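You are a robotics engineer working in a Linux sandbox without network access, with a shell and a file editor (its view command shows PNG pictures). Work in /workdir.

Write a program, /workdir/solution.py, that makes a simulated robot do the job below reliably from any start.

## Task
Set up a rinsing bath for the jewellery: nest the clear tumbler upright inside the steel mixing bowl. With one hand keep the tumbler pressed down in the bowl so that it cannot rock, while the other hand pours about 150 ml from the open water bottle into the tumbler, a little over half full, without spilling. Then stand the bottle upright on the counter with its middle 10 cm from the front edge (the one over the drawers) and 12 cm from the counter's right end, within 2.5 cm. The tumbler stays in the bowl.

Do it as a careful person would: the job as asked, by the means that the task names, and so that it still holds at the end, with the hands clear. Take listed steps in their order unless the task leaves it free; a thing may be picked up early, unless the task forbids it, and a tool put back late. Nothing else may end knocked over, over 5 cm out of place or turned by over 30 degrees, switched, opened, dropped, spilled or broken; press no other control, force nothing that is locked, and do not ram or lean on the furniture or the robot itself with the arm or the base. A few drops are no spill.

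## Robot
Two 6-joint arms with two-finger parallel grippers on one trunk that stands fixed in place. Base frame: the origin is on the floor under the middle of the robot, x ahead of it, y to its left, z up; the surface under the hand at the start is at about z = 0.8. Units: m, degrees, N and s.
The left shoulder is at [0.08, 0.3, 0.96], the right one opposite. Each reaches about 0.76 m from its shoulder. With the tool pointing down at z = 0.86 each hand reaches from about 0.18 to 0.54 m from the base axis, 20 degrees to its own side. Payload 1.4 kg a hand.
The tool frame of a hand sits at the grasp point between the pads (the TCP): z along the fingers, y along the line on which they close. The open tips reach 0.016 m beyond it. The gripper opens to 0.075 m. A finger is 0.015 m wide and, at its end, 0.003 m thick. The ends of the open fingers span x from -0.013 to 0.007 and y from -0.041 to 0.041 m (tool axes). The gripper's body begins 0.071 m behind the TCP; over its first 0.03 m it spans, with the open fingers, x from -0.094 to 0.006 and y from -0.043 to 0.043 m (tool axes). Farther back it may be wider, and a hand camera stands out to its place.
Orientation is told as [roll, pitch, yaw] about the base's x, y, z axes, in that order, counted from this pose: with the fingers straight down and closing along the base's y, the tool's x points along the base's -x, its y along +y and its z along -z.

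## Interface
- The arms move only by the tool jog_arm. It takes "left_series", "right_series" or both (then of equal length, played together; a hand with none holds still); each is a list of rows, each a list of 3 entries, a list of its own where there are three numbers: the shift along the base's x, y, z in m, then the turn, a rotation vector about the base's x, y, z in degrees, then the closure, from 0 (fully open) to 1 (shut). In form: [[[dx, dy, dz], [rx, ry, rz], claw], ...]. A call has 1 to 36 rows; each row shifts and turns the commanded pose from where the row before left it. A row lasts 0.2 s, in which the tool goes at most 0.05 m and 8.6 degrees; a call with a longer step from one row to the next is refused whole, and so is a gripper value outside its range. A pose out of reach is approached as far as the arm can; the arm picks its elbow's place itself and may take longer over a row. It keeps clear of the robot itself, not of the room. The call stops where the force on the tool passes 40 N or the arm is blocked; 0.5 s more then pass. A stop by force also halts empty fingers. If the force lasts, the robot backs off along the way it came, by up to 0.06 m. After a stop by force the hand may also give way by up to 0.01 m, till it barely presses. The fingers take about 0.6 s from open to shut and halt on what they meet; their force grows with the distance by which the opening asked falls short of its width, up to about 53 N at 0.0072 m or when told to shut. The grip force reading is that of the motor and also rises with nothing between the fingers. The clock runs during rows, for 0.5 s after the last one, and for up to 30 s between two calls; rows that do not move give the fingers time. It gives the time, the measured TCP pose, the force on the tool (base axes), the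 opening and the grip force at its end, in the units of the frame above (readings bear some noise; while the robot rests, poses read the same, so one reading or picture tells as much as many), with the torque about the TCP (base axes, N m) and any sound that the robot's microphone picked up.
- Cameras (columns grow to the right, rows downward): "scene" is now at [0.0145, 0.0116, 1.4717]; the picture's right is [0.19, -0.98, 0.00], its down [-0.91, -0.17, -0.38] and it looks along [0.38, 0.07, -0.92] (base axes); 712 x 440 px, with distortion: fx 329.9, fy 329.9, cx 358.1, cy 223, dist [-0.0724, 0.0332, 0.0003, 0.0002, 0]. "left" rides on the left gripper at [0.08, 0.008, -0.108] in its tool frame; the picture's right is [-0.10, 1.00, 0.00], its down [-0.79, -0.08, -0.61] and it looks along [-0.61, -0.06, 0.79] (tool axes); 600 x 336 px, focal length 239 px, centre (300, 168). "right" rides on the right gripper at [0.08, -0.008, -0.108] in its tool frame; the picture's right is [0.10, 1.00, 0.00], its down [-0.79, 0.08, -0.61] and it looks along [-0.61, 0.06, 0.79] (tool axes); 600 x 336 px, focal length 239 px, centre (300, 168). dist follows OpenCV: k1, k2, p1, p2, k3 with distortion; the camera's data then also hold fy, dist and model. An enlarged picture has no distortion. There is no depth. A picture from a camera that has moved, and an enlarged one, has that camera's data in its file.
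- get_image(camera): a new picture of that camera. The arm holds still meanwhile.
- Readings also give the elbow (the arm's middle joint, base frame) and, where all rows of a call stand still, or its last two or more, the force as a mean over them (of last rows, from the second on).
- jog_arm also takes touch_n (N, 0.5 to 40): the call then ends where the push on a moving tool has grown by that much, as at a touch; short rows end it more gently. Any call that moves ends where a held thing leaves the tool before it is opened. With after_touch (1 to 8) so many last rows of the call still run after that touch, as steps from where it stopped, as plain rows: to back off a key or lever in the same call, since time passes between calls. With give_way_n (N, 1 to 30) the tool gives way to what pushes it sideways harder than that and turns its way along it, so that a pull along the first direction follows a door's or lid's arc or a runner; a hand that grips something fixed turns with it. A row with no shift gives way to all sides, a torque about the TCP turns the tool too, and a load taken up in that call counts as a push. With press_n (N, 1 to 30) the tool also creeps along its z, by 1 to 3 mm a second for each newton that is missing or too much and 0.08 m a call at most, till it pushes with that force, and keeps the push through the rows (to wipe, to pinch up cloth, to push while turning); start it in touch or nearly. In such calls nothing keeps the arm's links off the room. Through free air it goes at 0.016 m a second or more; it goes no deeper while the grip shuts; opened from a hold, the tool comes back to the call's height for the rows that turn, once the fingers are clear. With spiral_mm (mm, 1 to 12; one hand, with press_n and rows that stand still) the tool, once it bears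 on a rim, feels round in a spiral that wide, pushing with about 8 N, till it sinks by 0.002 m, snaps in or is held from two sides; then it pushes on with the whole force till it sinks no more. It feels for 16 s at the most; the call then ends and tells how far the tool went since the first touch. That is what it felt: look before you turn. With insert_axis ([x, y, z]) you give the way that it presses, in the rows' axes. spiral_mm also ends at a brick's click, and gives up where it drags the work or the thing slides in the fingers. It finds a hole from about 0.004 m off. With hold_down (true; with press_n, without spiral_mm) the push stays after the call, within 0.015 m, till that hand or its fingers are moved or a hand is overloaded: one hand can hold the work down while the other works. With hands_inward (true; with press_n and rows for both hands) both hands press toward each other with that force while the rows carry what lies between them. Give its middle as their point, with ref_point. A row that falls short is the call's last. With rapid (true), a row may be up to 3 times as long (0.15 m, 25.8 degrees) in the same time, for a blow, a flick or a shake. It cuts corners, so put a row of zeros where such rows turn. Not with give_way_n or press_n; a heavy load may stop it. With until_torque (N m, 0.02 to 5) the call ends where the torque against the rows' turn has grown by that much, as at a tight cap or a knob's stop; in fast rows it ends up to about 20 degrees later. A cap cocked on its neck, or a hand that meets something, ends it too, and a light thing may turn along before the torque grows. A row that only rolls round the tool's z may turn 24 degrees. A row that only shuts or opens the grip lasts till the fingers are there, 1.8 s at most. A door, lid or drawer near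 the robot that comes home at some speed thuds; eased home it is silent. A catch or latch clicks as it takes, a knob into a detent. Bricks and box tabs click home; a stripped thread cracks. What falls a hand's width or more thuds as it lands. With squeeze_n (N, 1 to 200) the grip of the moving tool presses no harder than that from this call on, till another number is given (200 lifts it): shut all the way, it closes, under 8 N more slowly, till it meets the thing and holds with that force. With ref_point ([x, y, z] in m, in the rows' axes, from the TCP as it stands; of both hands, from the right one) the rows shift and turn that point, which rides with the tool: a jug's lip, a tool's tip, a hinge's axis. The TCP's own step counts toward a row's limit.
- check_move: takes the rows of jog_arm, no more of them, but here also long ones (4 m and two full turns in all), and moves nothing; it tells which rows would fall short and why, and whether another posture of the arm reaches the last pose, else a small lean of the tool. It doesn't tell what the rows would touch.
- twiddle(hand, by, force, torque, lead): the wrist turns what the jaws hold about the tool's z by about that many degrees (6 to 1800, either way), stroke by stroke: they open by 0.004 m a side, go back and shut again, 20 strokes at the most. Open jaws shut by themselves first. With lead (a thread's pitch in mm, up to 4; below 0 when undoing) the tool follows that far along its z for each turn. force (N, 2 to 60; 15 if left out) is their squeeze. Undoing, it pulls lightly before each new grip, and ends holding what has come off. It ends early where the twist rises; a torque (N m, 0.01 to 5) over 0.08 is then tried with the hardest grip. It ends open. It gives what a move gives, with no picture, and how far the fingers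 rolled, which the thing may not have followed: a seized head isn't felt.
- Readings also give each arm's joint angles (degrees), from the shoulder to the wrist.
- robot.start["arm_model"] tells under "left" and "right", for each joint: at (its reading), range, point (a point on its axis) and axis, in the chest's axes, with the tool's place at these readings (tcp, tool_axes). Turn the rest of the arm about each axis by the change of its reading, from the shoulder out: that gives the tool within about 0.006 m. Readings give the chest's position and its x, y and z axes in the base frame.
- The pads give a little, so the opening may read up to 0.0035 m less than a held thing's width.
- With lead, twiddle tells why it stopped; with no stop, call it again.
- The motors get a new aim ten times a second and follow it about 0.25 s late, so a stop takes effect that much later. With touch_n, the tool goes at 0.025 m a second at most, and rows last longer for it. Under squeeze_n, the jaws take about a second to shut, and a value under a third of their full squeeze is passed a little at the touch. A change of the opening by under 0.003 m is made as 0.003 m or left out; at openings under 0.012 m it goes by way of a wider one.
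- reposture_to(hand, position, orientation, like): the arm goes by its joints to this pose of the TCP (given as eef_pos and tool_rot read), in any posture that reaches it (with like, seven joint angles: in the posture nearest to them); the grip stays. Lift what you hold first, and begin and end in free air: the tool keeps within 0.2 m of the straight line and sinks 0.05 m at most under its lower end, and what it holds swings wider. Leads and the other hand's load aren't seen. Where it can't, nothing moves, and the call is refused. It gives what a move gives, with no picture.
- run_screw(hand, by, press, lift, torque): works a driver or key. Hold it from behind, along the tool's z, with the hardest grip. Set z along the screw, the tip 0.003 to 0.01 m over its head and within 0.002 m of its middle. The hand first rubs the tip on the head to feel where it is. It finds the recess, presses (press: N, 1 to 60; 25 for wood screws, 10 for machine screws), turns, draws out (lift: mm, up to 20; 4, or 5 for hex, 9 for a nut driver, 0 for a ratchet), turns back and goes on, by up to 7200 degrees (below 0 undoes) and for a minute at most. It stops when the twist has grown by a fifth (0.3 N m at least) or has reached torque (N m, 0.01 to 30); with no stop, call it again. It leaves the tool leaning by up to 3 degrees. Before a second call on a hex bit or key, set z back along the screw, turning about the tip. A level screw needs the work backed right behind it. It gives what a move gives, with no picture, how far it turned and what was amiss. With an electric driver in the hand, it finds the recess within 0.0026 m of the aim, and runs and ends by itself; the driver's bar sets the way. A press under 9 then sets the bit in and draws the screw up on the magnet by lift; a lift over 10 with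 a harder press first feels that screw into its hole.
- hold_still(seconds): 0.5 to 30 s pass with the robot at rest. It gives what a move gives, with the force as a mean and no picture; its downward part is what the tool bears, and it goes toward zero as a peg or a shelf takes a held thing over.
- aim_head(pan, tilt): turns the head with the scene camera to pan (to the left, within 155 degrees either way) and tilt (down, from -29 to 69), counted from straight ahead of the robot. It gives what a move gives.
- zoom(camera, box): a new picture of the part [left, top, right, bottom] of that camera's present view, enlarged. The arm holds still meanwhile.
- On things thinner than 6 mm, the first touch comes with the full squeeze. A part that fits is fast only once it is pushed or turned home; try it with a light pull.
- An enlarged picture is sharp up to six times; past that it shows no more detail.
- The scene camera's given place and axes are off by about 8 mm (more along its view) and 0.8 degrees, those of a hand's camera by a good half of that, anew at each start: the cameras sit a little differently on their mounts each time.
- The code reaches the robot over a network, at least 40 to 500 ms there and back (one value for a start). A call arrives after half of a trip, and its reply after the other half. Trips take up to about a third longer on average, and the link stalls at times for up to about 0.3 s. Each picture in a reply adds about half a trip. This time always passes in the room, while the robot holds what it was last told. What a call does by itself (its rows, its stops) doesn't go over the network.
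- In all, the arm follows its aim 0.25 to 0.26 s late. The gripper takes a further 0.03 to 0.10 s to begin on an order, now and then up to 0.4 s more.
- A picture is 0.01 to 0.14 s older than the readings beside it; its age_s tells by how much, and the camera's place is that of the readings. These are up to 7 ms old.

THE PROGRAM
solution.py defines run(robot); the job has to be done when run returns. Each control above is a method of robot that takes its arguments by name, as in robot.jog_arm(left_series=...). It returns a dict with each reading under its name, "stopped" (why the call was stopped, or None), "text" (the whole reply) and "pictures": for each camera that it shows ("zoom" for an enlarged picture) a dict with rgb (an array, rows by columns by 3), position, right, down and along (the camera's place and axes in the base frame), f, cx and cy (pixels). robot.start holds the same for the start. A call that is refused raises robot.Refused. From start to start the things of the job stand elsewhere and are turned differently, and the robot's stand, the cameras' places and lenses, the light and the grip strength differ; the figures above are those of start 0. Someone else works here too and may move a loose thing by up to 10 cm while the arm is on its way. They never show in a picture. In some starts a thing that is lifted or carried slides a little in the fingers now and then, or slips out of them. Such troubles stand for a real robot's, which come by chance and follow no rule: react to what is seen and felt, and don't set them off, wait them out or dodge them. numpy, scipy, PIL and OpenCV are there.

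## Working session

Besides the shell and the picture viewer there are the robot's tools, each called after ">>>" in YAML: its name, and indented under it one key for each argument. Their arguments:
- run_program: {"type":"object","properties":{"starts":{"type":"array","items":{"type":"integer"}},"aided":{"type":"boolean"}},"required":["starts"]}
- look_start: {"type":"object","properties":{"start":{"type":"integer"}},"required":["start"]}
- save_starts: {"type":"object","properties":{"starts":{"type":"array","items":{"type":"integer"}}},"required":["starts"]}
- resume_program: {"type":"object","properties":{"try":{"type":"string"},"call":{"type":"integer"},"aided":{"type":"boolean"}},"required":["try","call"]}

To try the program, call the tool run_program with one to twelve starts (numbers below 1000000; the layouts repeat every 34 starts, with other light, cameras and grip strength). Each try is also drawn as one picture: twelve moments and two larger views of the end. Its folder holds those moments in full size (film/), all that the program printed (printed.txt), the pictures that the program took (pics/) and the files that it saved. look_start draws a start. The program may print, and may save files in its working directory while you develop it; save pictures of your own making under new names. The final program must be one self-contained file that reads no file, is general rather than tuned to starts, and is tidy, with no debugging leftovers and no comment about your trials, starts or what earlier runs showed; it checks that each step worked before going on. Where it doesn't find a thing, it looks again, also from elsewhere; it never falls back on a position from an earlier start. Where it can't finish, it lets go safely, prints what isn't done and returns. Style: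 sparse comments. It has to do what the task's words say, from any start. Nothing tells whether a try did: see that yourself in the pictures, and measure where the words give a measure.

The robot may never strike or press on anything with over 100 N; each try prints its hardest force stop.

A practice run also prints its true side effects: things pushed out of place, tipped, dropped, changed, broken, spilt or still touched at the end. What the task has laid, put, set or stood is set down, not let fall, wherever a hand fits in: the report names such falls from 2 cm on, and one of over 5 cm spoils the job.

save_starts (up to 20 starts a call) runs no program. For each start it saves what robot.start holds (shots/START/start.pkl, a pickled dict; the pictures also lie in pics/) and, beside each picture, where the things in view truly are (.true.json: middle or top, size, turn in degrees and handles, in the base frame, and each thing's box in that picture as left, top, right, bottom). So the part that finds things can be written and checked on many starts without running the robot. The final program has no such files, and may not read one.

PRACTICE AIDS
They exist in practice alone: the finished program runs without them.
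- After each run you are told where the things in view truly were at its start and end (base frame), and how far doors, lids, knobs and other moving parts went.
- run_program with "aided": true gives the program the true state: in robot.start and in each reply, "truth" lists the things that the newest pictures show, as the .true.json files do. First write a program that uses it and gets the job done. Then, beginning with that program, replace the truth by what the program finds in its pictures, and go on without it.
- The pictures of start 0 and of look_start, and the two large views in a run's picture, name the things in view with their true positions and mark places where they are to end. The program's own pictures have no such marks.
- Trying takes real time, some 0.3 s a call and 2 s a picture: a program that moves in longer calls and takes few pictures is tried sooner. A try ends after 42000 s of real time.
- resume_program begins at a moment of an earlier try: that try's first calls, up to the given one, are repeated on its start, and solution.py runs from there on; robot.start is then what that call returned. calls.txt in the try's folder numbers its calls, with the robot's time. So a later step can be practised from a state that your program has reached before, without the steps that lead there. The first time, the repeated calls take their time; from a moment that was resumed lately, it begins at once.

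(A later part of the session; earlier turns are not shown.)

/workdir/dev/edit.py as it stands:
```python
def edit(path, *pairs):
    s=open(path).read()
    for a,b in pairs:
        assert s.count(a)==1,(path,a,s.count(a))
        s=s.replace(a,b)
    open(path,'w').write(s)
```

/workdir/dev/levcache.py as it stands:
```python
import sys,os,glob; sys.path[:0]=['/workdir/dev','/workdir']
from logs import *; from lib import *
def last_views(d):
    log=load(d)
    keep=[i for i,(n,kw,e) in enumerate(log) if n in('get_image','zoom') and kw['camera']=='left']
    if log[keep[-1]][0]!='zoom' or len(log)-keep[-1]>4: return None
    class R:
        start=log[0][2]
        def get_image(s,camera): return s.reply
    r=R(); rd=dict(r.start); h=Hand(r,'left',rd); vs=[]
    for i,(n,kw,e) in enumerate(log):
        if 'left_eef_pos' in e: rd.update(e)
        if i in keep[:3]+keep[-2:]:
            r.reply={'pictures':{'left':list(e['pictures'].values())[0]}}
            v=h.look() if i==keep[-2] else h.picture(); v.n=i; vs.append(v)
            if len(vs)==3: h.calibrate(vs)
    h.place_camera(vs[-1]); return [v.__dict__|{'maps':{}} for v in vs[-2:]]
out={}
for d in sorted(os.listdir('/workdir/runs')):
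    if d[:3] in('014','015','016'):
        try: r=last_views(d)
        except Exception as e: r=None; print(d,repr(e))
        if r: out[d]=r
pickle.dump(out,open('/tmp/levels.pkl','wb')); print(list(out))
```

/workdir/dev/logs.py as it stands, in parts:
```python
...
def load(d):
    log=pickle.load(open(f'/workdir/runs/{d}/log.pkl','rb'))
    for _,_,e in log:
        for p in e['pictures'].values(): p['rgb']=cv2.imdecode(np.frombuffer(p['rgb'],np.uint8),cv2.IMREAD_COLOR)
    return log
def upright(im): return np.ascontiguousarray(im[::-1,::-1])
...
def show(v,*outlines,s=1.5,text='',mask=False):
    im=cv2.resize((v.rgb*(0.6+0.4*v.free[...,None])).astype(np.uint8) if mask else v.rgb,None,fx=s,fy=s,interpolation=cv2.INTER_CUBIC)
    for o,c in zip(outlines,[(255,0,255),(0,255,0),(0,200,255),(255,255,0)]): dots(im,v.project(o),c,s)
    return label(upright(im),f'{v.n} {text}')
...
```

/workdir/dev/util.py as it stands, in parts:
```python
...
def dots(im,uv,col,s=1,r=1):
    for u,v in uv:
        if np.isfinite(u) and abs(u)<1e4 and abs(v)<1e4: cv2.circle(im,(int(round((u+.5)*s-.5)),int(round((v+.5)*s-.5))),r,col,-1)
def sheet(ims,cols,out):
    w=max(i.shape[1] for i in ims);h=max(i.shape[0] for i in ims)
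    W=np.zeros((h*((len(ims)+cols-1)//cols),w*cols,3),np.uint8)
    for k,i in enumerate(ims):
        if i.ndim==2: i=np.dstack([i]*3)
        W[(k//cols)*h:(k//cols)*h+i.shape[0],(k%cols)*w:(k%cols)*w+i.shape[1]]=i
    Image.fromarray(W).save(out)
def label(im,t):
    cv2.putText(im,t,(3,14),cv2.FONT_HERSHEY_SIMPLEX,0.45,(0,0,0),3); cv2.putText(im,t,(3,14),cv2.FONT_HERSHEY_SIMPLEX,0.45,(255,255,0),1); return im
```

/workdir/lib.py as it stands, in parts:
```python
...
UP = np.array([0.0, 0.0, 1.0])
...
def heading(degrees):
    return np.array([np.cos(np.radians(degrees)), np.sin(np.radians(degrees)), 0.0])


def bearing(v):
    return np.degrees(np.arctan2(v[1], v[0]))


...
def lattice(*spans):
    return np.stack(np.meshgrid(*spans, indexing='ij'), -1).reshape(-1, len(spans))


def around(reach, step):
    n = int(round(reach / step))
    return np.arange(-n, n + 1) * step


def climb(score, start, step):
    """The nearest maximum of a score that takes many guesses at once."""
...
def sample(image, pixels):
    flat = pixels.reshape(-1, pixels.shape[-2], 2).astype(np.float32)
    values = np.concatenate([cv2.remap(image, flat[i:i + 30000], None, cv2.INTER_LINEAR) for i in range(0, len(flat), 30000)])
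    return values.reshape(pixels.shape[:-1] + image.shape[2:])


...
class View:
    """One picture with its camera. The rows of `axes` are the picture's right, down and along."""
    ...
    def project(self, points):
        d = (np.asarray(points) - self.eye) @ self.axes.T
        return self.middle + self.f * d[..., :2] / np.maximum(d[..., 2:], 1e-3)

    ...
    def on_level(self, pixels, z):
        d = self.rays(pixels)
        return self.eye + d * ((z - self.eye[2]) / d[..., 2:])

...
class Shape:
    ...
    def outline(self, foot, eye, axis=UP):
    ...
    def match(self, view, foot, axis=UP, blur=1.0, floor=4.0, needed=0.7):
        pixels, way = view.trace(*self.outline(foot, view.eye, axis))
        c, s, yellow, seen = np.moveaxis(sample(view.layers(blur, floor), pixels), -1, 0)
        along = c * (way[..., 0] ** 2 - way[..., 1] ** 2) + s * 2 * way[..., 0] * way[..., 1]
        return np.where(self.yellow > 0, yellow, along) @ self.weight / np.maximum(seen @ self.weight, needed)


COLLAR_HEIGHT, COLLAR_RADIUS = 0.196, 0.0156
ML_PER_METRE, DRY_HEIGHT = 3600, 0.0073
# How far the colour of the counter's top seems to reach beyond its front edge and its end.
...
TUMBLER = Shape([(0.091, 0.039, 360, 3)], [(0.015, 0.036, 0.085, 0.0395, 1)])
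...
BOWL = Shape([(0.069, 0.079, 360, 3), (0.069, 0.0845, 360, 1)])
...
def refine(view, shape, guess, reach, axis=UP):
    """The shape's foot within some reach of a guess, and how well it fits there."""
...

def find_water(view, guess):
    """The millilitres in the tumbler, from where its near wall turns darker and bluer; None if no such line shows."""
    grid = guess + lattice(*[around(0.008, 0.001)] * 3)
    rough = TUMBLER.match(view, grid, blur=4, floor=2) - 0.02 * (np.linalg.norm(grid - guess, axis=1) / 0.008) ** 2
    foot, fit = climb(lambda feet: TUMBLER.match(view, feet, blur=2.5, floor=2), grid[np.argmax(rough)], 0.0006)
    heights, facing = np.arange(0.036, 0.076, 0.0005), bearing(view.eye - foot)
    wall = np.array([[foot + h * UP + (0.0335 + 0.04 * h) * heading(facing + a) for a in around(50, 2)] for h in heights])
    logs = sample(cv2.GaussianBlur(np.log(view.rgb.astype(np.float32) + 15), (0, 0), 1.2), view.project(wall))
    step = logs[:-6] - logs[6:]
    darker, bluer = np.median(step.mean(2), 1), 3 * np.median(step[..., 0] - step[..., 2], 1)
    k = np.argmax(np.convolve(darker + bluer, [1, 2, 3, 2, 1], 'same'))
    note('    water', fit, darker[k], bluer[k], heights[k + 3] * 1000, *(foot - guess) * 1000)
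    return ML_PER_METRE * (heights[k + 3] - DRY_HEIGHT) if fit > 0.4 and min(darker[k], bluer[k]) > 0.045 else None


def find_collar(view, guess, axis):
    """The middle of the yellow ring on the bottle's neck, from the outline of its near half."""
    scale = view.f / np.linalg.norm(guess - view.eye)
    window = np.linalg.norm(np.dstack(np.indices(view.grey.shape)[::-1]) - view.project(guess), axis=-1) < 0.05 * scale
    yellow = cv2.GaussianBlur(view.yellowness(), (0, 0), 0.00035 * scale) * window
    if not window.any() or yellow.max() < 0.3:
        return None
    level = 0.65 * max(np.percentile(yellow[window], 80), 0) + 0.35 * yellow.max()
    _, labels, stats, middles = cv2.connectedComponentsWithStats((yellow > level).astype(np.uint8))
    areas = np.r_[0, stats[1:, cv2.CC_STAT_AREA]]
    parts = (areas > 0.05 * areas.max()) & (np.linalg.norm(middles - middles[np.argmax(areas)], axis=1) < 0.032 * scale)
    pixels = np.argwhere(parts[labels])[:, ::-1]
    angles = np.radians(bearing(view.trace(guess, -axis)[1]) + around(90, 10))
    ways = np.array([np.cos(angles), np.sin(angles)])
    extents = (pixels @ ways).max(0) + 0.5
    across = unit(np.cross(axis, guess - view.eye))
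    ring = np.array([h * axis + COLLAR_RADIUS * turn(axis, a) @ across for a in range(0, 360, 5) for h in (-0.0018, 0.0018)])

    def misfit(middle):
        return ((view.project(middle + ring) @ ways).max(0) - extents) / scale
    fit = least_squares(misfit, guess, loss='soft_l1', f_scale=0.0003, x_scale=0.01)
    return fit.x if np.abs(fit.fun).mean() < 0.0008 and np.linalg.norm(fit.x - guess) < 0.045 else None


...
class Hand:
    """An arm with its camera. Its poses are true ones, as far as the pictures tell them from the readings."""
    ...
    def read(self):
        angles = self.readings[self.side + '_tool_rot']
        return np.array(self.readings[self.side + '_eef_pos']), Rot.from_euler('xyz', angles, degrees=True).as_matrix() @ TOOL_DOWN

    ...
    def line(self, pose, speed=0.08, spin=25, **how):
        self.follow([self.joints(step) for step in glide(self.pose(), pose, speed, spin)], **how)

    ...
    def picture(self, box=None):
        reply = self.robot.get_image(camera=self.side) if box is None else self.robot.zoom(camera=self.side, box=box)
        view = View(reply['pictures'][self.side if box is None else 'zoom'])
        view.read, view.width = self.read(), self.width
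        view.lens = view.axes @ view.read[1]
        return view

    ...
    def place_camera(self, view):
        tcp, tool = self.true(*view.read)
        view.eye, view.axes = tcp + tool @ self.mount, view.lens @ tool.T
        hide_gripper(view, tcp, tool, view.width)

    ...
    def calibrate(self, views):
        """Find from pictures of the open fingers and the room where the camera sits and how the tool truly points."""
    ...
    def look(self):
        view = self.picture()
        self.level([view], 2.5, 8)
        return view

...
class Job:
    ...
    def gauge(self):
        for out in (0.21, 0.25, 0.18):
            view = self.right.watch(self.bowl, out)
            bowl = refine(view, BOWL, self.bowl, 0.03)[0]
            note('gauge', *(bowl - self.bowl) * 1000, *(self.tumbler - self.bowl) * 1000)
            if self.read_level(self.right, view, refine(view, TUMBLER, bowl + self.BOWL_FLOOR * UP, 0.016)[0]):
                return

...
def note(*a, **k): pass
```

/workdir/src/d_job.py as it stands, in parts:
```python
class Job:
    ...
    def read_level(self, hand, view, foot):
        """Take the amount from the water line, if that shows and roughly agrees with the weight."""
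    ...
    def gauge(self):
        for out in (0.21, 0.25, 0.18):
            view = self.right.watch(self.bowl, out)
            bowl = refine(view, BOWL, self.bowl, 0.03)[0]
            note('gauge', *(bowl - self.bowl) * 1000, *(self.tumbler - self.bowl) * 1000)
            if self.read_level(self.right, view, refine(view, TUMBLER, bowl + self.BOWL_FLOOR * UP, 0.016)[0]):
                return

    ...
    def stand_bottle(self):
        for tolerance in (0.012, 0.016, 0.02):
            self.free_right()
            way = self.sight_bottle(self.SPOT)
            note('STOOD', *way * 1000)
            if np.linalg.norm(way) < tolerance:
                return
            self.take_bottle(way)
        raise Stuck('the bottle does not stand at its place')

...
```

```bash
cd /workdir; for d in runs/020_start1075 runs/020_start1059 runs/020_start1068; do echo == $d; grep -E "corner|again|wider|STOOD|taken|^[0-9]+ over|down|confirm.*bottle" $d/notes.txt | cut -c1-140; done; cat dev/mont.py dev/logs.py
```

```text
== runs/020_start1075
12 corner  corner@[394,-446,800]
14 again 0.78 tumbler@[489,99,801]
26 again 0.66 bowl@[515,-79,790]
30 over  tumbler@[511,-90,823]
37 again 0.82 tumbler@[507,-90,806]
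47 again 0.54 bottle@[469,-237,801]
47 corner  corner@[400,-452,800]
50 confirm 0.40 -1.50 -4.25 12.2 bottle@[468,-242,813]
52 confirm 0.49 6.75 5.00 5.00 bottle@[475,-237,818]
54 confirm 0.55 -8.75 -3.50 -3.50 bottle@[466,-240,815]
60 taken 60.8 5.44 bottle@[463,-241,830]
155 over 0.32 bottle@[495,-378,830]
156 down 1.80 -0.81 2.22 0.71 bottle@[495,-378,815]
164 again 0.38 bottle@[494,-380,803]
164 wider 0.44 bottle@[499,-381,800]
170 corner  corner@[396,-456,800]
170 STOOD -9.00 46.3 -0.00
173 confirm 0.42 -10.7 2.50 11.8 bottle@[494,-380,815]
176 confirm 0.42 6.00 -3.50 1.00 bottle@[500,-383,816]
179 confirm 0.51 0.25 0.00 3.25 bottle@[501,-383,819]
183 taken 60.5 4.05 bottle@[501,-383,845]
195 over 0.10 bottle@[491,-338,833]
196 down -2.03 -1.84 -0.18 0.40 bottle@[491,-338,819]
201 again 0.45 bottle@[480,-338,806]
201 wider 0.52 bottle@[487,-338,801]
201 corner  corner@[400,-458,800]
201 STOOD 13.0 0.02 -0.00
== runs/020_start1059
12 corner  corner@[354,-348,800]
14 again 0.81 tumbler@[535,211,797]
27 again 0.71 bowl@[449,17,796]
31 over  tumbler@[449,14,815]
38 again 0.81 tumbler@[451,14,804]
48 again 0.57 bottle@[492,-152,799]
48 corner  corner@[352,-352,800]
52 confirm 0.60 -8.75 -1.00 9.00 bottle@[483,-153,808]
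54 confirm 0.58 3.00 1.00 3.00 bottle@[486,-152,811]
56 confirm 0.66 -3.75 -0.75 -0.25 bottle@[482,-153,811]
60 taken 60.4 5.48 bottle@[477,-156,824]
173 over 0.17 bottle@[443,-279,824]
174 down -6.03 0.15 -4.51 1.05 bottle@[443,-279,811]
185 again 0.66 bottle@[434,-275,805]
185 corner  corner@[354,-354,800]
185 STOOD 20.3 41.5 -0.00
188 confirm 0.61 0.75 0.50 -0.25 bottle@[434,-275,805]
191 confirm 0.58 3.50 3.50 6.00 bottle@[438,-271,811]
194 confirm 0.66 -3.75 0.00 2.50 bottle@[434,-271,813]
199 taken 59.3 4.08 bottle@[433,-272,835]
208 over 0.11 bottle@[454,-231,828]
209 down -2.05 0.36 1.10 0.20 bottle@[454,-231,813]
214 again 0.60 bottle@[454,-232,805]
214 corner  corner@[354,-350,800]
214 STOOD -0.11 1.82 -0.00
== runs/020_start1068
12 corner  corner@[456,-456,800]
14 again 0.76 tumbler@[649,149,801]
22 again 0.68 bowl@[629,-21,794]
24 again 0.21 tumbler@[632,130,802]
24 wider 0.67 tumbler@[672,199,801]
26 again 0.68 tumbler@[674,203,802]
40 again 0.53 bowl@[624,-24,796]
40 wider 0.53 bowl@[624,-24,795]
49 over  tumbler@[611,-21,826]
56 again 0.52 bowl@[619,-27,800]
56 wider 0.57 bowl@[625,-23,795]
58 again 0.78 tumbler@[615,-26,806]
68 again 0.49 bottle@[603,-249,804]
68 corner  corner@[458,-454,800]
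72 confirm 0.60 -19.7 0.75 -6.75 bottle@[583,-248,798]
74 confirm 0.53 3.25 1.50 1.00 bottle@[586,-247,799]
77 confirm 0.62 -4.00 -1.50 -1.75 bottle@[582,-248,797]
84 taken 60.0 5.60 bottle@[578,-248,811]
183 over 0.20 bottle@[537,-377,810]
184 down -1.21 -0.53 -0.40 0.12 bottle@[537,-377,797]
192 again 0.48 bottle@[541,-378,800]
192 wider 0.49 bottle@[539,-378,801]
192 corner  corner@[458,-452,800]
192 STOOD 18.8 46.4 -0.00
196 confirm 0.58 -3.00 0.50 -2.75 bottle@[536,-378,798]
200 confirm 0.52 6.25 0.00 2.00 bottle@[542,-378,800]
203 confirm 0.57 -7.00 0.50 -1.00 bottle@[535,-377,799]
207 taken 59.7 4.23 bottle@[535,-378,821]
216 over 0.25 bottle@[553,-332,813]
217 down -0.15 -1.15 -0.01 0.21 bottle@[553,-332,799]
222 again 0.47 bottle@[558,-333,801]
222 wider 0.47 bottle@[558,-333,801]
222 corner  corner@[460,-452,800]
222 STOOD 1.68 0.80 -0.00
import sys
from PIL import Image, ImageDraw
out=sys.argv[1]; cols=int(sys.argv[2]); sc=float(sys.argv[3]); fs=sys.argv[4:]
ims=[Image.open(f).convert('RGB') for f in fs]
ims=[i.resize((int(i.width*sc),int(i.height*sc)),Image.LANCZOS) for i in ims]
w=max(i.width for i in ims); h=max(i.height for i in ims)
W=Image.new('RGB',(w*cols,h*((len(ims)+cols-1)//cols)))
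d=ImageDraw.Draw(W)
for k,i in enumerate(ims):
    W.paste(i,((k%cols)*w,(k//cols)*h)); d.text(((k%cols)*w+3,(k//cols)*h+2),'/'.join(fs[k].replace('/pics','').split('/')[-2:]),fill=(255,255,0))
W.save(out)
import pickle,cv2,numpy as np,sys
sys.path[:0]=['/workdir','/workdir/dev']
from util import sheet,label,dots
def load(d):
    log=pickle.load(open(f'/workdir/runs/{d}/log.pkl','rb'))
    for _,_,e in log:
        for p in e['pictures'].values(): p['rgb']=cv2.imdecode(np.frombuffer(p['rgb'],np.uint8),cv2.IMREAD_COLOR)
    return log
def upright(im): return np.ascontiguousarray(im[::-1,::-1])
def views(d):
    "every hand picture of a run as a placed View, by call number"
    import lib
    log=load(d); out={}; truth={}
    class R:
        start=log[0][2]
        def get_image(self,camera): return self.reply
    r=R(); readings=dict(r.start); H={s:lib.Hand(r,s,readings) for s in('left','right')}; first={'left':[],'right':[]}
    for i,(name,kw,e) in enumerate(log):
        for t in e.get('truth') or []:
            if 'centre' in t: truth[t['name']]=t
        if 'left_eef_pos' in e: readings.update(e)
        if name in('get_image','zoom') and kw['camera'] in H:
            s=kw['camera']; h=H[s]; r.reply={'pictures':{s:list(e['pictures'].values())[0]}}
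            if len(first[s])<3:
                v=h.picture(); first[s].append(v)
                if len(first[s])==3: h.calibrate(first[s])
            elif name=='zoom' or s=='right' and h.width<.07: v=h.picture(); h.place_camera(v)
            else: v=h.look()
            v.side=s; v.truth=dict(truth); v.hand=h; v.n=i; out[i]=v
            v.T={k:np.array(truth[n]['centre'])-[0,0,z] for k,n,z in(('bowl','wash bowl',.035),('tumbler','tumbler',.046),('bottle','water bottle',.1065)) if n in truth}
        for v in out.values():
            if not hasattr(v,'pose') and len(first[v.side])==3: v.pose=v.hand.true(*v.read); v.skew=v.hand.skew.copy(); v.mount=v.hand.mount
    return out,log
def show(v,*outlines,s=1.5,text='',mask=False):
    im=cv2.resize((v.rgb*(0.6+0.4*v.free[...,None])).astype(np.uint8) if mask else v.rgb,None,fx=s,fy=s,interpolation=cv2.INTER_CUBIC)
    for o,c in zip(outlines,[(255,0,255),(0,255,0),(0,200,255),(255,255,0)]): dots(im,v.project(o),c,s)
    return label(upright(im),f'{v.n} {text}')
if __name__=='__main__':
    log=load(sys.argv[1]); ns=[int(a) for a in sys.argv[3:]]
    if len(ns)==2 and ns[1]<0: ns=[i for i in range(ns[0],min(-ns[1]+1,len(log))) if log[i][2]['pictures']]
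    sheet([label(upright(p['rgb']),f'{i} {c}') for i in ns for c,p in log[i][2]['pictures'].items()],int(sys.argv[2]),'/workdir/view/a.png')
```

```bash
cd /workdir; cat > dev/gcache.py <<'EOF'
import sys,os,pickle; sys.path[:0]=['/workdir/dev','/workdir']
from logs import *; from lib import *
import re
def gauge_views(d):
    log=load(d); notes=open(f'/workdir/runs/{d}/notes.txt').read().splitlines()
    zs=[(int(l.split()[0]),float(l.split()[3]),float(l.split()[4])) for l in notes if 'LEVEL right' in l]
    final=[float(l.split()[3]) for l in notes if 'LEVEL left' in l]
    keep=[i for i,(n,kw,e) in enumerate(log) if n in('get_image','zoom') and kw['camera']=='right']
    class R:
        start=log[0][2]
        def get_image(s,camera): return s.reply
    r=R(); rd=dict(r.start); h=Hand(r,'right',rd); first=[]; out=[]
    for i,(n,kw,e) in enumerate(log):
        if 'right_eef_pos' in e: rd.update(e)
        if i in keep:
            r.reply={'pictures':{'right':list(e['pictures'].values())[0]}}
            if len(first)<3:
                first.append(h.picture())
                if len(first)==3: h.calibrate(first)
            elif any(i==z[0]-1 for z in zs): w=h.look()
            elif any(i==z[0] for z in zs):
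                v=h.picture(); h.place_camera(v)
                out.append((i,[x.__dict__|{'maps':{}} for x in (w,v)],final[-1] if final else None))
    return out
if __name__=='__main__':
    D=pickle.load(open('/tmp/gauge.pkl','rb')) if os.path.exists('/tmp/gauge.pkl') else {}
    for d in sorted(os.listdir('/workdir/runs')):
        if d[:3]>='020' and d not in D and os.path.exists(f'/workdir/runs/{d}/log.pkl'): D[d]=gauge_views(d)
    pickle.dump(D,open('/tmp/gauge.pkl','wb')); print({d:len(v) for d,v in D.items()})
EOF
python dev/gcache.py; cat > dev/g1.py <<'EOF'
import sys,pickle; sys.path[:0]=['/workdir/dev','/workdir']
import lib; from lib import *; from util import *; from logs import upright
D=pickle.load(open('/tmp/gauge.pkl','rb'))
def mk(d):
    v=View.__new__(View); v.__dict__.update(d); v.maps={}; return v
ims=[]
for d,L in D.items():
    for i,(w,v),f in L:
        ims.append(label(upright(mk(v).rgb),f'{d[9:]} {i} {f}'))
sheet(ims,3,'/workdir/view/a.png')
EOF
python dev/g1.py
```

```text
{'020_start1055': 2, '020_start1056': 3, '020_start1059': 2, '020_start1068': 1, '020_start1075': 1, '020_start1077': 1}
```

View /workdir/view/a.png

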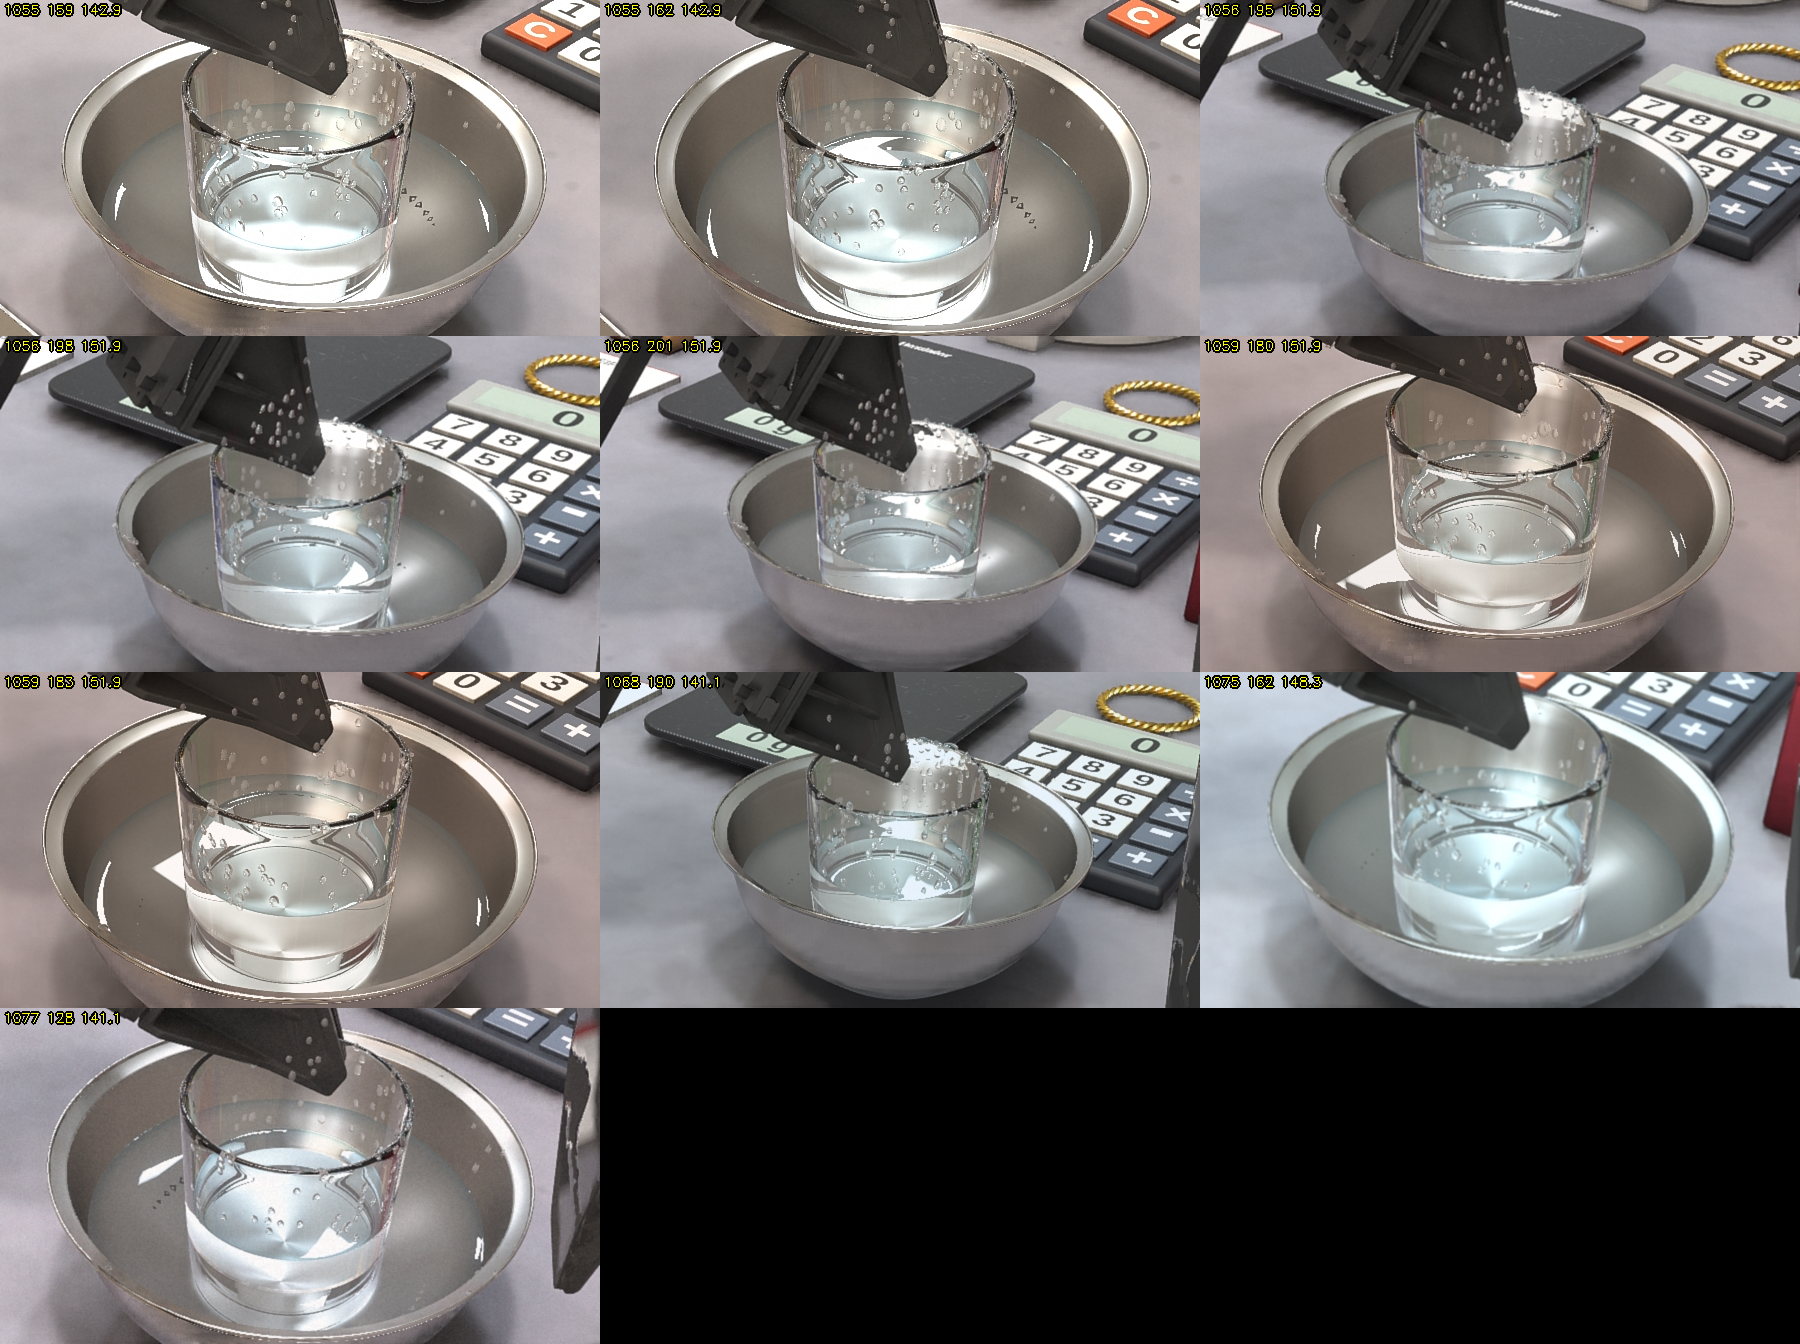

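```bash
cd /workdir; cat > dev/g2.py <<'EOF'
import sys,pickle; sys.path[:0]=['/workdir/dev','/workdir']
import lib; from lib import *; from util import *; from logs import upright,load
D=pickle.load(open('/tmp/gauge.pkl','rb')); N=[]; lib.note=lambda t,*a:N.append(a)
def mk(d):
    v=View.__new__(View); v.__dict__.update(d); v.maps={}; return v
ims=[]
for d,L in D.items():
    for i,(w,v),f in L[:1]:
        w,v=mk(w),mk(v); g=v.on_level(np.array(v.grey.shape[::-1])/2,.864)-.06*UP
        b,sb=refine(w,BOWL,g-.004*UP,.03); t,st=refine(w,TUMBLER,b+.004*UP,.016)
        r=find_water(v,t); foot=t+np.array(N[-1][4:])/1000
        r2=find_water(v,b+.004*UP); foot2=b+.004*UP+np.array(N[-1][4:])/1000
        im=v.rgb.copy()
        dots(im,v.project(BOWL.outline(b,v.eye)[0]),(0,200,255),1); dots(im,v.project(TUMBLER.outline(t,v.eye)[0]),(255,0,0),1); dots(im,v.project(TUMBLER.outline(foot,v.eye)[0]),(0,255,0),1);dots(im,v.project(TUMBLER.outline(foot2,v.eye)[0]),(255,0,255),1)
        print(d,i,f,r,r2,np.round((t-b)*1000),round(sb,2),round(st,2),np.round(N[-1],2))
        ims.append(label(upright(im),f'{d[9:]} {i} {f}'))
log=load('020_start1055')
for i in (26,27,28,29,30,31,32,33,34,35,36,37):
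    for c,p in log[i][2]['pictures'].items():
        if len(ims)<9: ims.append(label(upright(p['rgb']),f'before pour {i} {c}'))
sheet(ims,3,'/workdir/view/a.png')
EOF
python dev/g2.py
```

```text
020_start1055 159 142.9 None None [-1.  2.  5.] 0.63 0.29 [ 0.54  0.    0.19 47.5  -7.4  -2.65  9.45]
020_start1056 195 151.9 None None [28. 31.  4.] 0.52 0.21 [ 0.35  0.11  0.2  50.5   0.23  9.25  5.2 ]
020_start1059 180 151.9 None None [-3. -3.  7.] 0.61 0.27 [5.40e-01 3.00e-02 2.60e-01 5.25e+01 3.30e+00 2.60e+00 3.40e+00]
020_start1068 190 141.1 None None [15.  8.  1.] 0.5 0.13 [ 4.2e-01  3.0e-02  1.2e-01  5.0e+01 -4.4e+00  3.0e-01  7.0e+00]
020_start1075 162 148.3 155.52000000000004 155.52000000000004 [-0.  3.  3.] 0.52 0.22 [ 0.5   0.24  0.27 50.5   0.35  4.05  3.1 ]
020_start1077 128 141.1 139.32000000000002 141.12000000000003 [7. 5. 4.] 0.59 0.32 [ 0.58  0.2   0.24 46.5   5.03  4.57  3.65]
```

View /workdir/view/a.png

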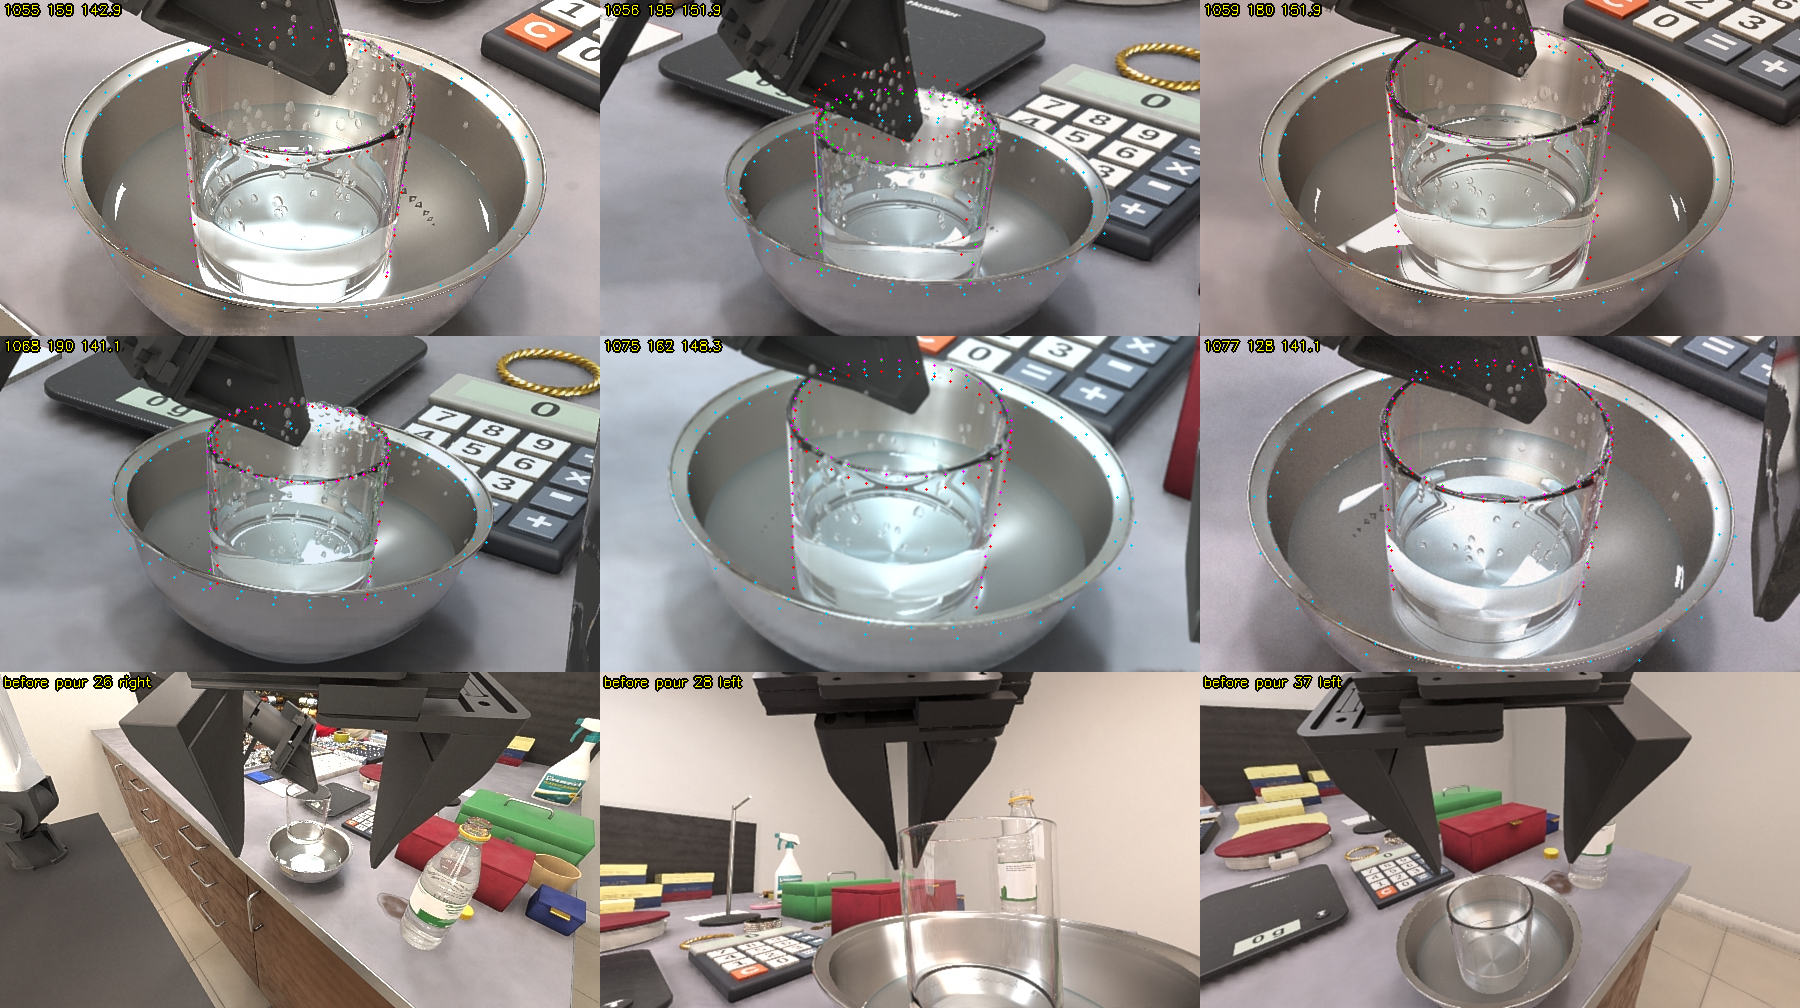

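```bash
cd /workdir; sed -i "s/in('014','015','016')/in('014','015','016','020')/; s/len(log)-keep\[-1\]>4/len(log)-keep[-1]>5/" dev/levcache.py; python dev/levcache.py | cut -c1-200; cat > dev/g3.py <<'EOF'
import sys,pickle; sys.path[:0]=['/workdir/dev','/workdir']
import lib; from lib import *; from util import *; from logs import upright,load
D=pickle.load(open('/tmp/gauge.pkl','rb')); LV=pickle.load(open('/tmp/levels.pkl','rb')); N=[]; lib.note=lambda t,*a:N.append(a)
def mk(d):
    v=View.__new__(View); v.__dict__.update(d); v.maps={}; return v
def strip(v,foot,text):
    heights, facing = np.arange(0.03, 0.092, 0.00025), bearing(v.eye - foot)
    wall = np.array([[foot + h * UP + (0.0335 + 0.04 * h) * heading(facing + a) for a in around(80, 0.5)] for h in heights])
    im=np.ascontiguousarray(sample(v.rgb,v.project(wall))[::-1]).astype(np.uint8)
    for h in (40,50,60,70,80,90): cv2.line(im,(0,int((92-h)*4)),(12 if h!=50 else 25,int((92-h)*4)),(255,0,0),1)
    y=int((92-N[-1][3])*4); cv2.line(im,(300,y),(320,y),(255,0,255),1)
    return label(im,text)
ims=[]
for d,L in D.items():
    for i,(w,v),f in L:
        w,v=mk(w),mk(v); g=v.on_level(np.array(v.grey.shape[::-1])/2,.864)-.06*UP
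        b,sb=refine(w,BOWL,g-.004*UP,.03); t=b+.004*UP
        r=find_water(v,t); foot=t+np.array(N[-1][4:])/1000
        ims.append(strip(v,foot,f'{d[9:]} {i} {N[-1][3]:.1f} {N[-1][1]:.2f} {N[-1][2]:.2f}'))
    w,v=map(mk,LV[d]); g=v.on_level(np.array(v.grey.shape[::-1])/2,.864)-.06*UP
    t,s0=refine(w,TUMBLER,g,.012); r=find_water(v,t); ims.append(strip(v,t+np.array(N[-1][4:])/1000,f'{d[9:]} LEFT {N[-1][3]:.1f}'))
sheet(ims,4,'/workdir/view/a.png')
EOF
python dev/g3.py
```

```text
['014_start15', '014_start2', '014_start24', '014_start30', '014_start31', '015_start1023', '015_start1024', '015_start1026', '015_start1027', '015_start1028', '015_start1029', '015_start1030', '015_s
```

View /workdir/view/a.png

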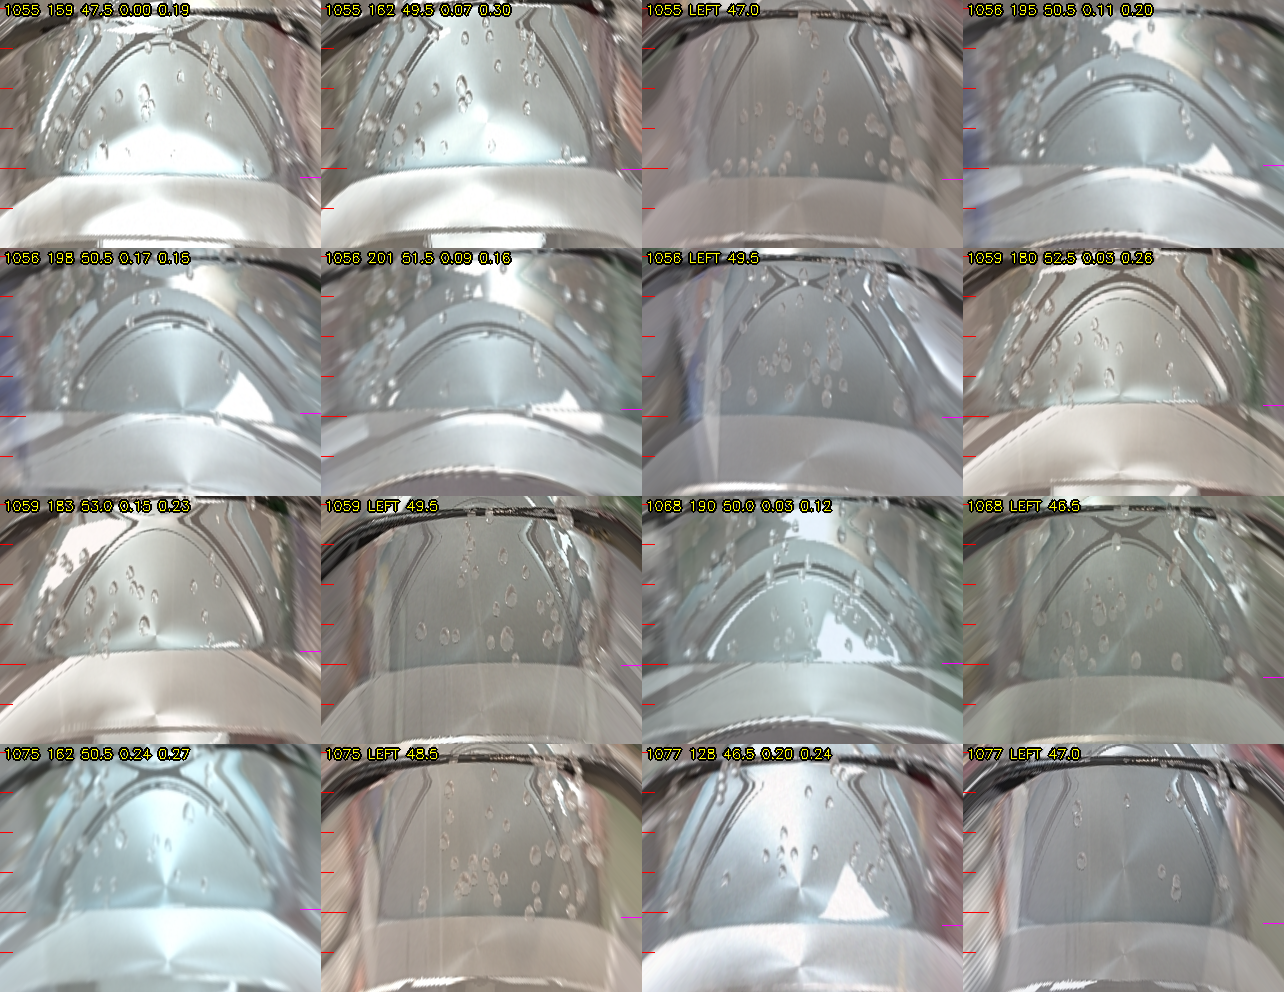

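```bash
cd /workdir; cat > dev/g4.py <<'EOF'
import sys,pickle; sys.path[:0]=['/workdir/dev','/workdir']
import lib; from lib import *; from util import *; from logs import upright,load
D=pickle.load(open('/tmp/gauge.pkl','rb')); LV=pickle.load(open('/tmp/levels.pkl','rb')); N=[]; lib.note=lambda t,*a:N.append(a)
def mk(d):
    v=View.__new__(View); v.__dict__.update(d); v.maps={}; return v
def rim(v,foot):
    heights, facing = np.arange(0.078, 0.1, 0.00025), bearing(v.eye - foot)
    wall = np.array([[foot + h * UP + (0.0335 + 0.04 * h) * heading(facing + a) for a in around(30, 2)] for h in heights])
    logs = sample(cv2.GaussianBlur(np.log(v.rgb.astype(np.float32) + 15), (0, 0), 1.2), v.project(wall)).mean(2)
    p=np.median(logs,1); c=np.convolve(p,np.r_[[1]*6,[-2]*6,[1]*6]/12,'valid'); k=np.argmax(c)
    e=v.eye-foot-.07*UP
    return (heights[k]+8.5*.00025)*1000,c[k],np.degrees(np.arcsin(e[2]/np.linalg.norm(e)))
for d in LV:
    s=d[4:]
    w,v=map(mk,LV[d]); g=v.on_level(np.array(v.grey.shape[::-1])/2,.864)-.06*UP
    t,s0=refine(w,TUMBLER,g,.012); r=find_water(v,t); h,c,e=rim(v,t+np.array(N[-1][4:])/1000)
    s+=f' L w{N[-1][3]:.1f} rim{h:.1f} c{c:.2f} e{e:.0f} d{N[-1][1]:.2f} b{N[-1][2]:.2f} -> {h-N[-1][3]:.1f} |'
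    for i,(w,v),f in D.get(d,[]):
        w,v=mk(w),mk(v); g=v.on_level(np.array(v.grey.shape[::-1])/2,.864)-.06*UP
        b,sb=refine(w,BOWL,g-.004*UP,.03); t=b+.004*UP
        r=find_water(v,t); h,c,e=rim(v,t+np.array(N[-1][4:])/1000)
        s+=f' R w{N[-1][3]:.1f} rim{h:.1f} c{c:.2f} e{e:.0f} -> {h-N[-1][3]:.1f};'
    print(s)
EOF
python dev/g4.py
```

```text
start15 L w46.0 rim88.4 c0.25 e38 d0.13 b0.07 -> 42.4 |
start2 L w49.5 rim89.4 c0.40 e32 d0.19 b0.12 -> 39.9 |
start24 L w48.5 rim88.9 c0.46 e39 d0.17 b0.10 -> 40.4 |
start30 L w53.0 rim87.6 c0.20 e39 d0.10 b0.13 -> 34.6 |
start31 L w52.0 rim88.1 c0.53 e38 d0.17 b0.13 -> 36.1 |
start1023 L w52.0 rim88.1 c0.12 e40 d0.11 b0.09 -> 36.1 |
start1024 L w56.0 rim86.6 c0.15 e36 d0.02 b0.02 -> 30.6 |
start1026 L w53.5 rim88.6 c0.19 e38 d0.17 b0.12 -> 35.1 |
start1027 L w50.0 rim88.1 c0.38 e39 d0.17 b0.11 -> 38.1 |
start1028 L w49.5 rim87.6 c0.37 e39 d0.12 b0.15 -> 38.1 |
start1029 L w51.5 rim87.6 c0.18 e37 d0.19 b0.13 -> 36.1 |
start1030 L w52.0 rim89.9 c0.32 e40 d0.14 b0.09 -> 37.9 |
start1032 L w57.5 rim87.1 c0.18 e39 d0.11 b0.12 -> 29.6 |
start1033 L w51.0 rim87.9 c0.10 e39 d0.17 b0.16 -> 36.9 |
start1036 L w50.0 rim88.1 c0.49 e37 d0.20 b0.20 -> 38.1 |
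start1037 L w53.5 rim88.1 c0.21 e38 d0.20 b0.17 -> 34.6 |
start1038 L w50.5 rim90.4 c0.29 e26 d0.21 b0.09 -> 39.9 |
start1039 L w47.5 rim87.6 c0.14 e37 d0.13 b0.13 -> 40.1 |
start1040 L w59.5 rim88.1 c0.40 e39 d0.19 b0.16 -> 28.6 |
start1042 L w53.5 rim87.6 c0.15 e38 d0.15 b0.18 -> 34.1 |
start1043 L w49.0 rim87.1 c0.33 e40 d0.16 b0.20 -> 38.1 |
start1046 L w56.0 rim90.4 c0.18 e38 d0.16 b0.15 -> 34.4 |
start1047 L w53.0 rim87.6 c0.44 e39 d0.14 b0.17 -> 34.6 |
start1048 L w52.5 rim87.1 c0.26 e39 d0.14 b0.14 -> 34.6 |
start1049 L w52.0 rim87.4 c0.26 e39 d0.12 b0.14 -> 35.4 |
start1052 L w55.0 rim86.9 c0.20 e39 d0.15 b0.13 -> 31.9 |
start1053 L w46.0 rim87.6 c0.12 e39 d0.15 b0.13 -> 41.6 |
start1055 L w47.0 rim88.1 c0.33 e38 d0.14 b0.14 -> 41.1 | R w47.5 rim88.9 c0.35 e35 -> 41.4; R w49.5 rim91.4 c0.29 e38 -> 41.9;
start1056 L w49.5 rim89.1 c0.34 e33 d0.13 b0.17 -> 39.6 | R w50.5 rim97.9 c0.06 e26 -> 47.4; R w50.5 rim89.1 c0.11 e29 -> 38.6; R w51.5 rim91.1 c0.12 e25 -> 39.6;
start1059 L w49.5 rim87.4 c0.43 e38 d0.18 b0.12 -> 37.9 | R w52.5 rim91.9 c0.23 e34 -> 39.4; R w53.0 rim91.6 c0.31 e37 -> 38.6;
start1068 L w46.5 rim88.6 c0.36 e32 d0.16 b0.12 -> 42.1 | R w50.0 rim91.4 c0.15 e28 -> 41.4;
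start1075 L w48.5 rim87.9 c0.37 e39 d0.16 b0.15 -> 39.4 | R w50.5 rim91.4 c0.14 e34 -> 40.9;
start1077 L w47.0 rim87.4 c0.42 e40 d0.16 b0.15 -> 40.4 | R w46.5 rim87.9 c0.37 e39 -> 41.4;
```

```bash
cd /workdir; cat > /tmp/e.py <<'EOF'
import sys; sys.path.insert(0,'/workdir/dev')
from edit import edit
s=open('/workdir/src/b_see.py').read()
a=s.index('def find_water'); b=s.index('def find_collar')
edit('/workdir/src/b_see.py',(s[a:b],'''def find_water(view, guess):
    """The millilitres in the tumbler, from how far below its dark rim the near wall changes colour; None if that does not show."""
    grid = guess + lattice(*[around(0.008, 0.001)] * 3)
    rough = TUMBLER.match(view, grid, blur=4, floor=2) - 0.02 * (np.linalg.norm(grid - guess, axis=1) / 0.008) ** 2
    foot, fit = climb(lambda feet: TUMBLER.match(view, feet, blur=2.5, floor=2), grid[np.argmax(rough)], 0.0006)
    logs, facing = cv2.GaussianBlur(np.log(view.rgb.astype(np.float32) + 15), (0, 0), 1.2), bearing(view.eye - foot)

    def wall(heights, arc):
        points = [[foot + h * UP + (0.0335 + 0.04 * h) * heading(facing + a) for a in around(arc, 2)] for h in heights]
        return sample(logs, view.project(points))
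    high, low = np.arange(0.081, 0.097, 0.00025), np.arange(0.036, 0.076, 0.0005)
    rim = np.convolve(np.median(wall(high, 30).mean(2), 1), np.repeat([1, -2, 1], 6) / 12, 'valid')
    step = wall(low, 50) - wall(low + 0.003, 50)
    darker, bluer = np.median(step.mean(2), 1), 3 * np.median(step[..., 0] - step[..., 2], 1)
    k = np.argmax(np.convolve(darker + bluer, [1, 2, 3, 2, 1], 'same'))
    depth = high[np.argmax(rim) + 8] - low[k] - 0.0015
    note('    water', fit, darker[k], bluer[k], low[k] * 1000 + 1.5, *(foot - guess) * 1000, rim.max(), depth * 1000)
    if fit > 0.3 and rim.max() > 0.09 and bluer[k] > 0.05 and darker[k] + bluer[k] > 0.12:
        return ML_PER_METRE * (EMPTY_DEPTH - depth)
    return None


'''),("ML_PER_METRE, DRY_HEIGHT = 3600, 0.0073","ML_PER_METRE, EMPTY_DEPTH = 3770, 0.0786"))
edit('/workdir/src/d_job.py',
("""            bowl = refine(view, BOWL, self.bowl, 0.03)[0]
            note('gauge', *(bowl - self.bowl) * 1000, *(self.tumbler - self.bowl) * 1000)
            if self.read_level(self.right, view, refine(view, TUMBLER, bowl + self.BOWL_FLOOR * UP, 0.016)[0]):
""","""            if self.read_level(self.right, view, refine(view, BOWL, self.bowl, 0.03)[0] + 2 * self.BOWL_FLOOR * UP):
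"""),
("for out in (0.21, 0.25, 0.18):","for out in (0.25, 0.21, 0.28):"),
("(0.012, 0.016, 0.02)","(0.014, 0.014, 0.017, 0.02)"))
EOF
python /tmp/e.py; ./build.sh; cat > dev/g5.py <<'EOF'
import sys,pickle; sys.path[:0]=['/workdir/dev','/workdir']
import lib; from lib import *
D=pickle.load(open('/tmp/gauge.pkl','rb')); LV=pickle.load(open('/tmp/levels.pkl','rb')); N=[]; lib.note=lambda t,*a:N.append(a)
def mk(d):
    v=View.__new__(View); v.__dict__.update(d); v.maps={}; return v
R=lambda r:None if r is None else round(r)
for d in LV:
    s=d[9:]
    w,v=map(mk,LV[d]); g=v.on_level(np.array(v.grey.shape[::-1])/2,.864)-.06*UP
    t,s0=refine(w,TUMBLER,g,.012); s+=f' L{R(find_water(v,t))}'
    for i,(w,v),f in D.get(d,[]):
        w,v=mk(w),mk(v); g=v.on_level(np.array(v.grey.shape[::-1])/2,.864)-.06*UP
        b,sb=refine(w,BOWL,g-.004*UP,.03)
        for up in (.004,.008): s+=f' R{R(find_water(v,b+up*UP))}({N[-1][0]:.2f},{N[-1][-2]:.2f})'
    print(s,end='\n' if d in D else '; ')
EOF
python dev/g5.py
```

```text
15 L137; 2 L146; 24 L145; 30 L166; 31 L161; 1023 L161; 1024 LNone; 1026 L164; 1027 L153; 1028 L153; 1029 L161; 1030 L154; 1032 L185; 1033 L158; 1036 L153; 1037 L166; 1038 L146; 1039 L146; 1040 L189; 1042 L168; 1043 L153; 1046 L167; 1047 L166; 1048 L166; 1049 L163; 1052 L177; 1053 L140; 1055 L142 R141(0.54,0.35) R141(0.54,0.35) R139(0.53,0.29) R139(0.53,0.29)
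1056 L147 RNone(0.35,0.05) RNone(0.35,0.05) R151(0.34,0.11) R151(0.34,0.11) R147(0.40,0.12) R148(0.40,0.12)
1059 L154 R148(0.54,0.23) R148(0.54,0.22) R151(0.54,0.31) R151(0.54,0.31)
1068 L138 R141(0.42,0.15) R141(0.42,0.15)
1075 L148 R143(0.50,0.14) R143(0.50,0.14)
1077 L145 R141(0.58,0.37) R139(0.58,0.37)
```

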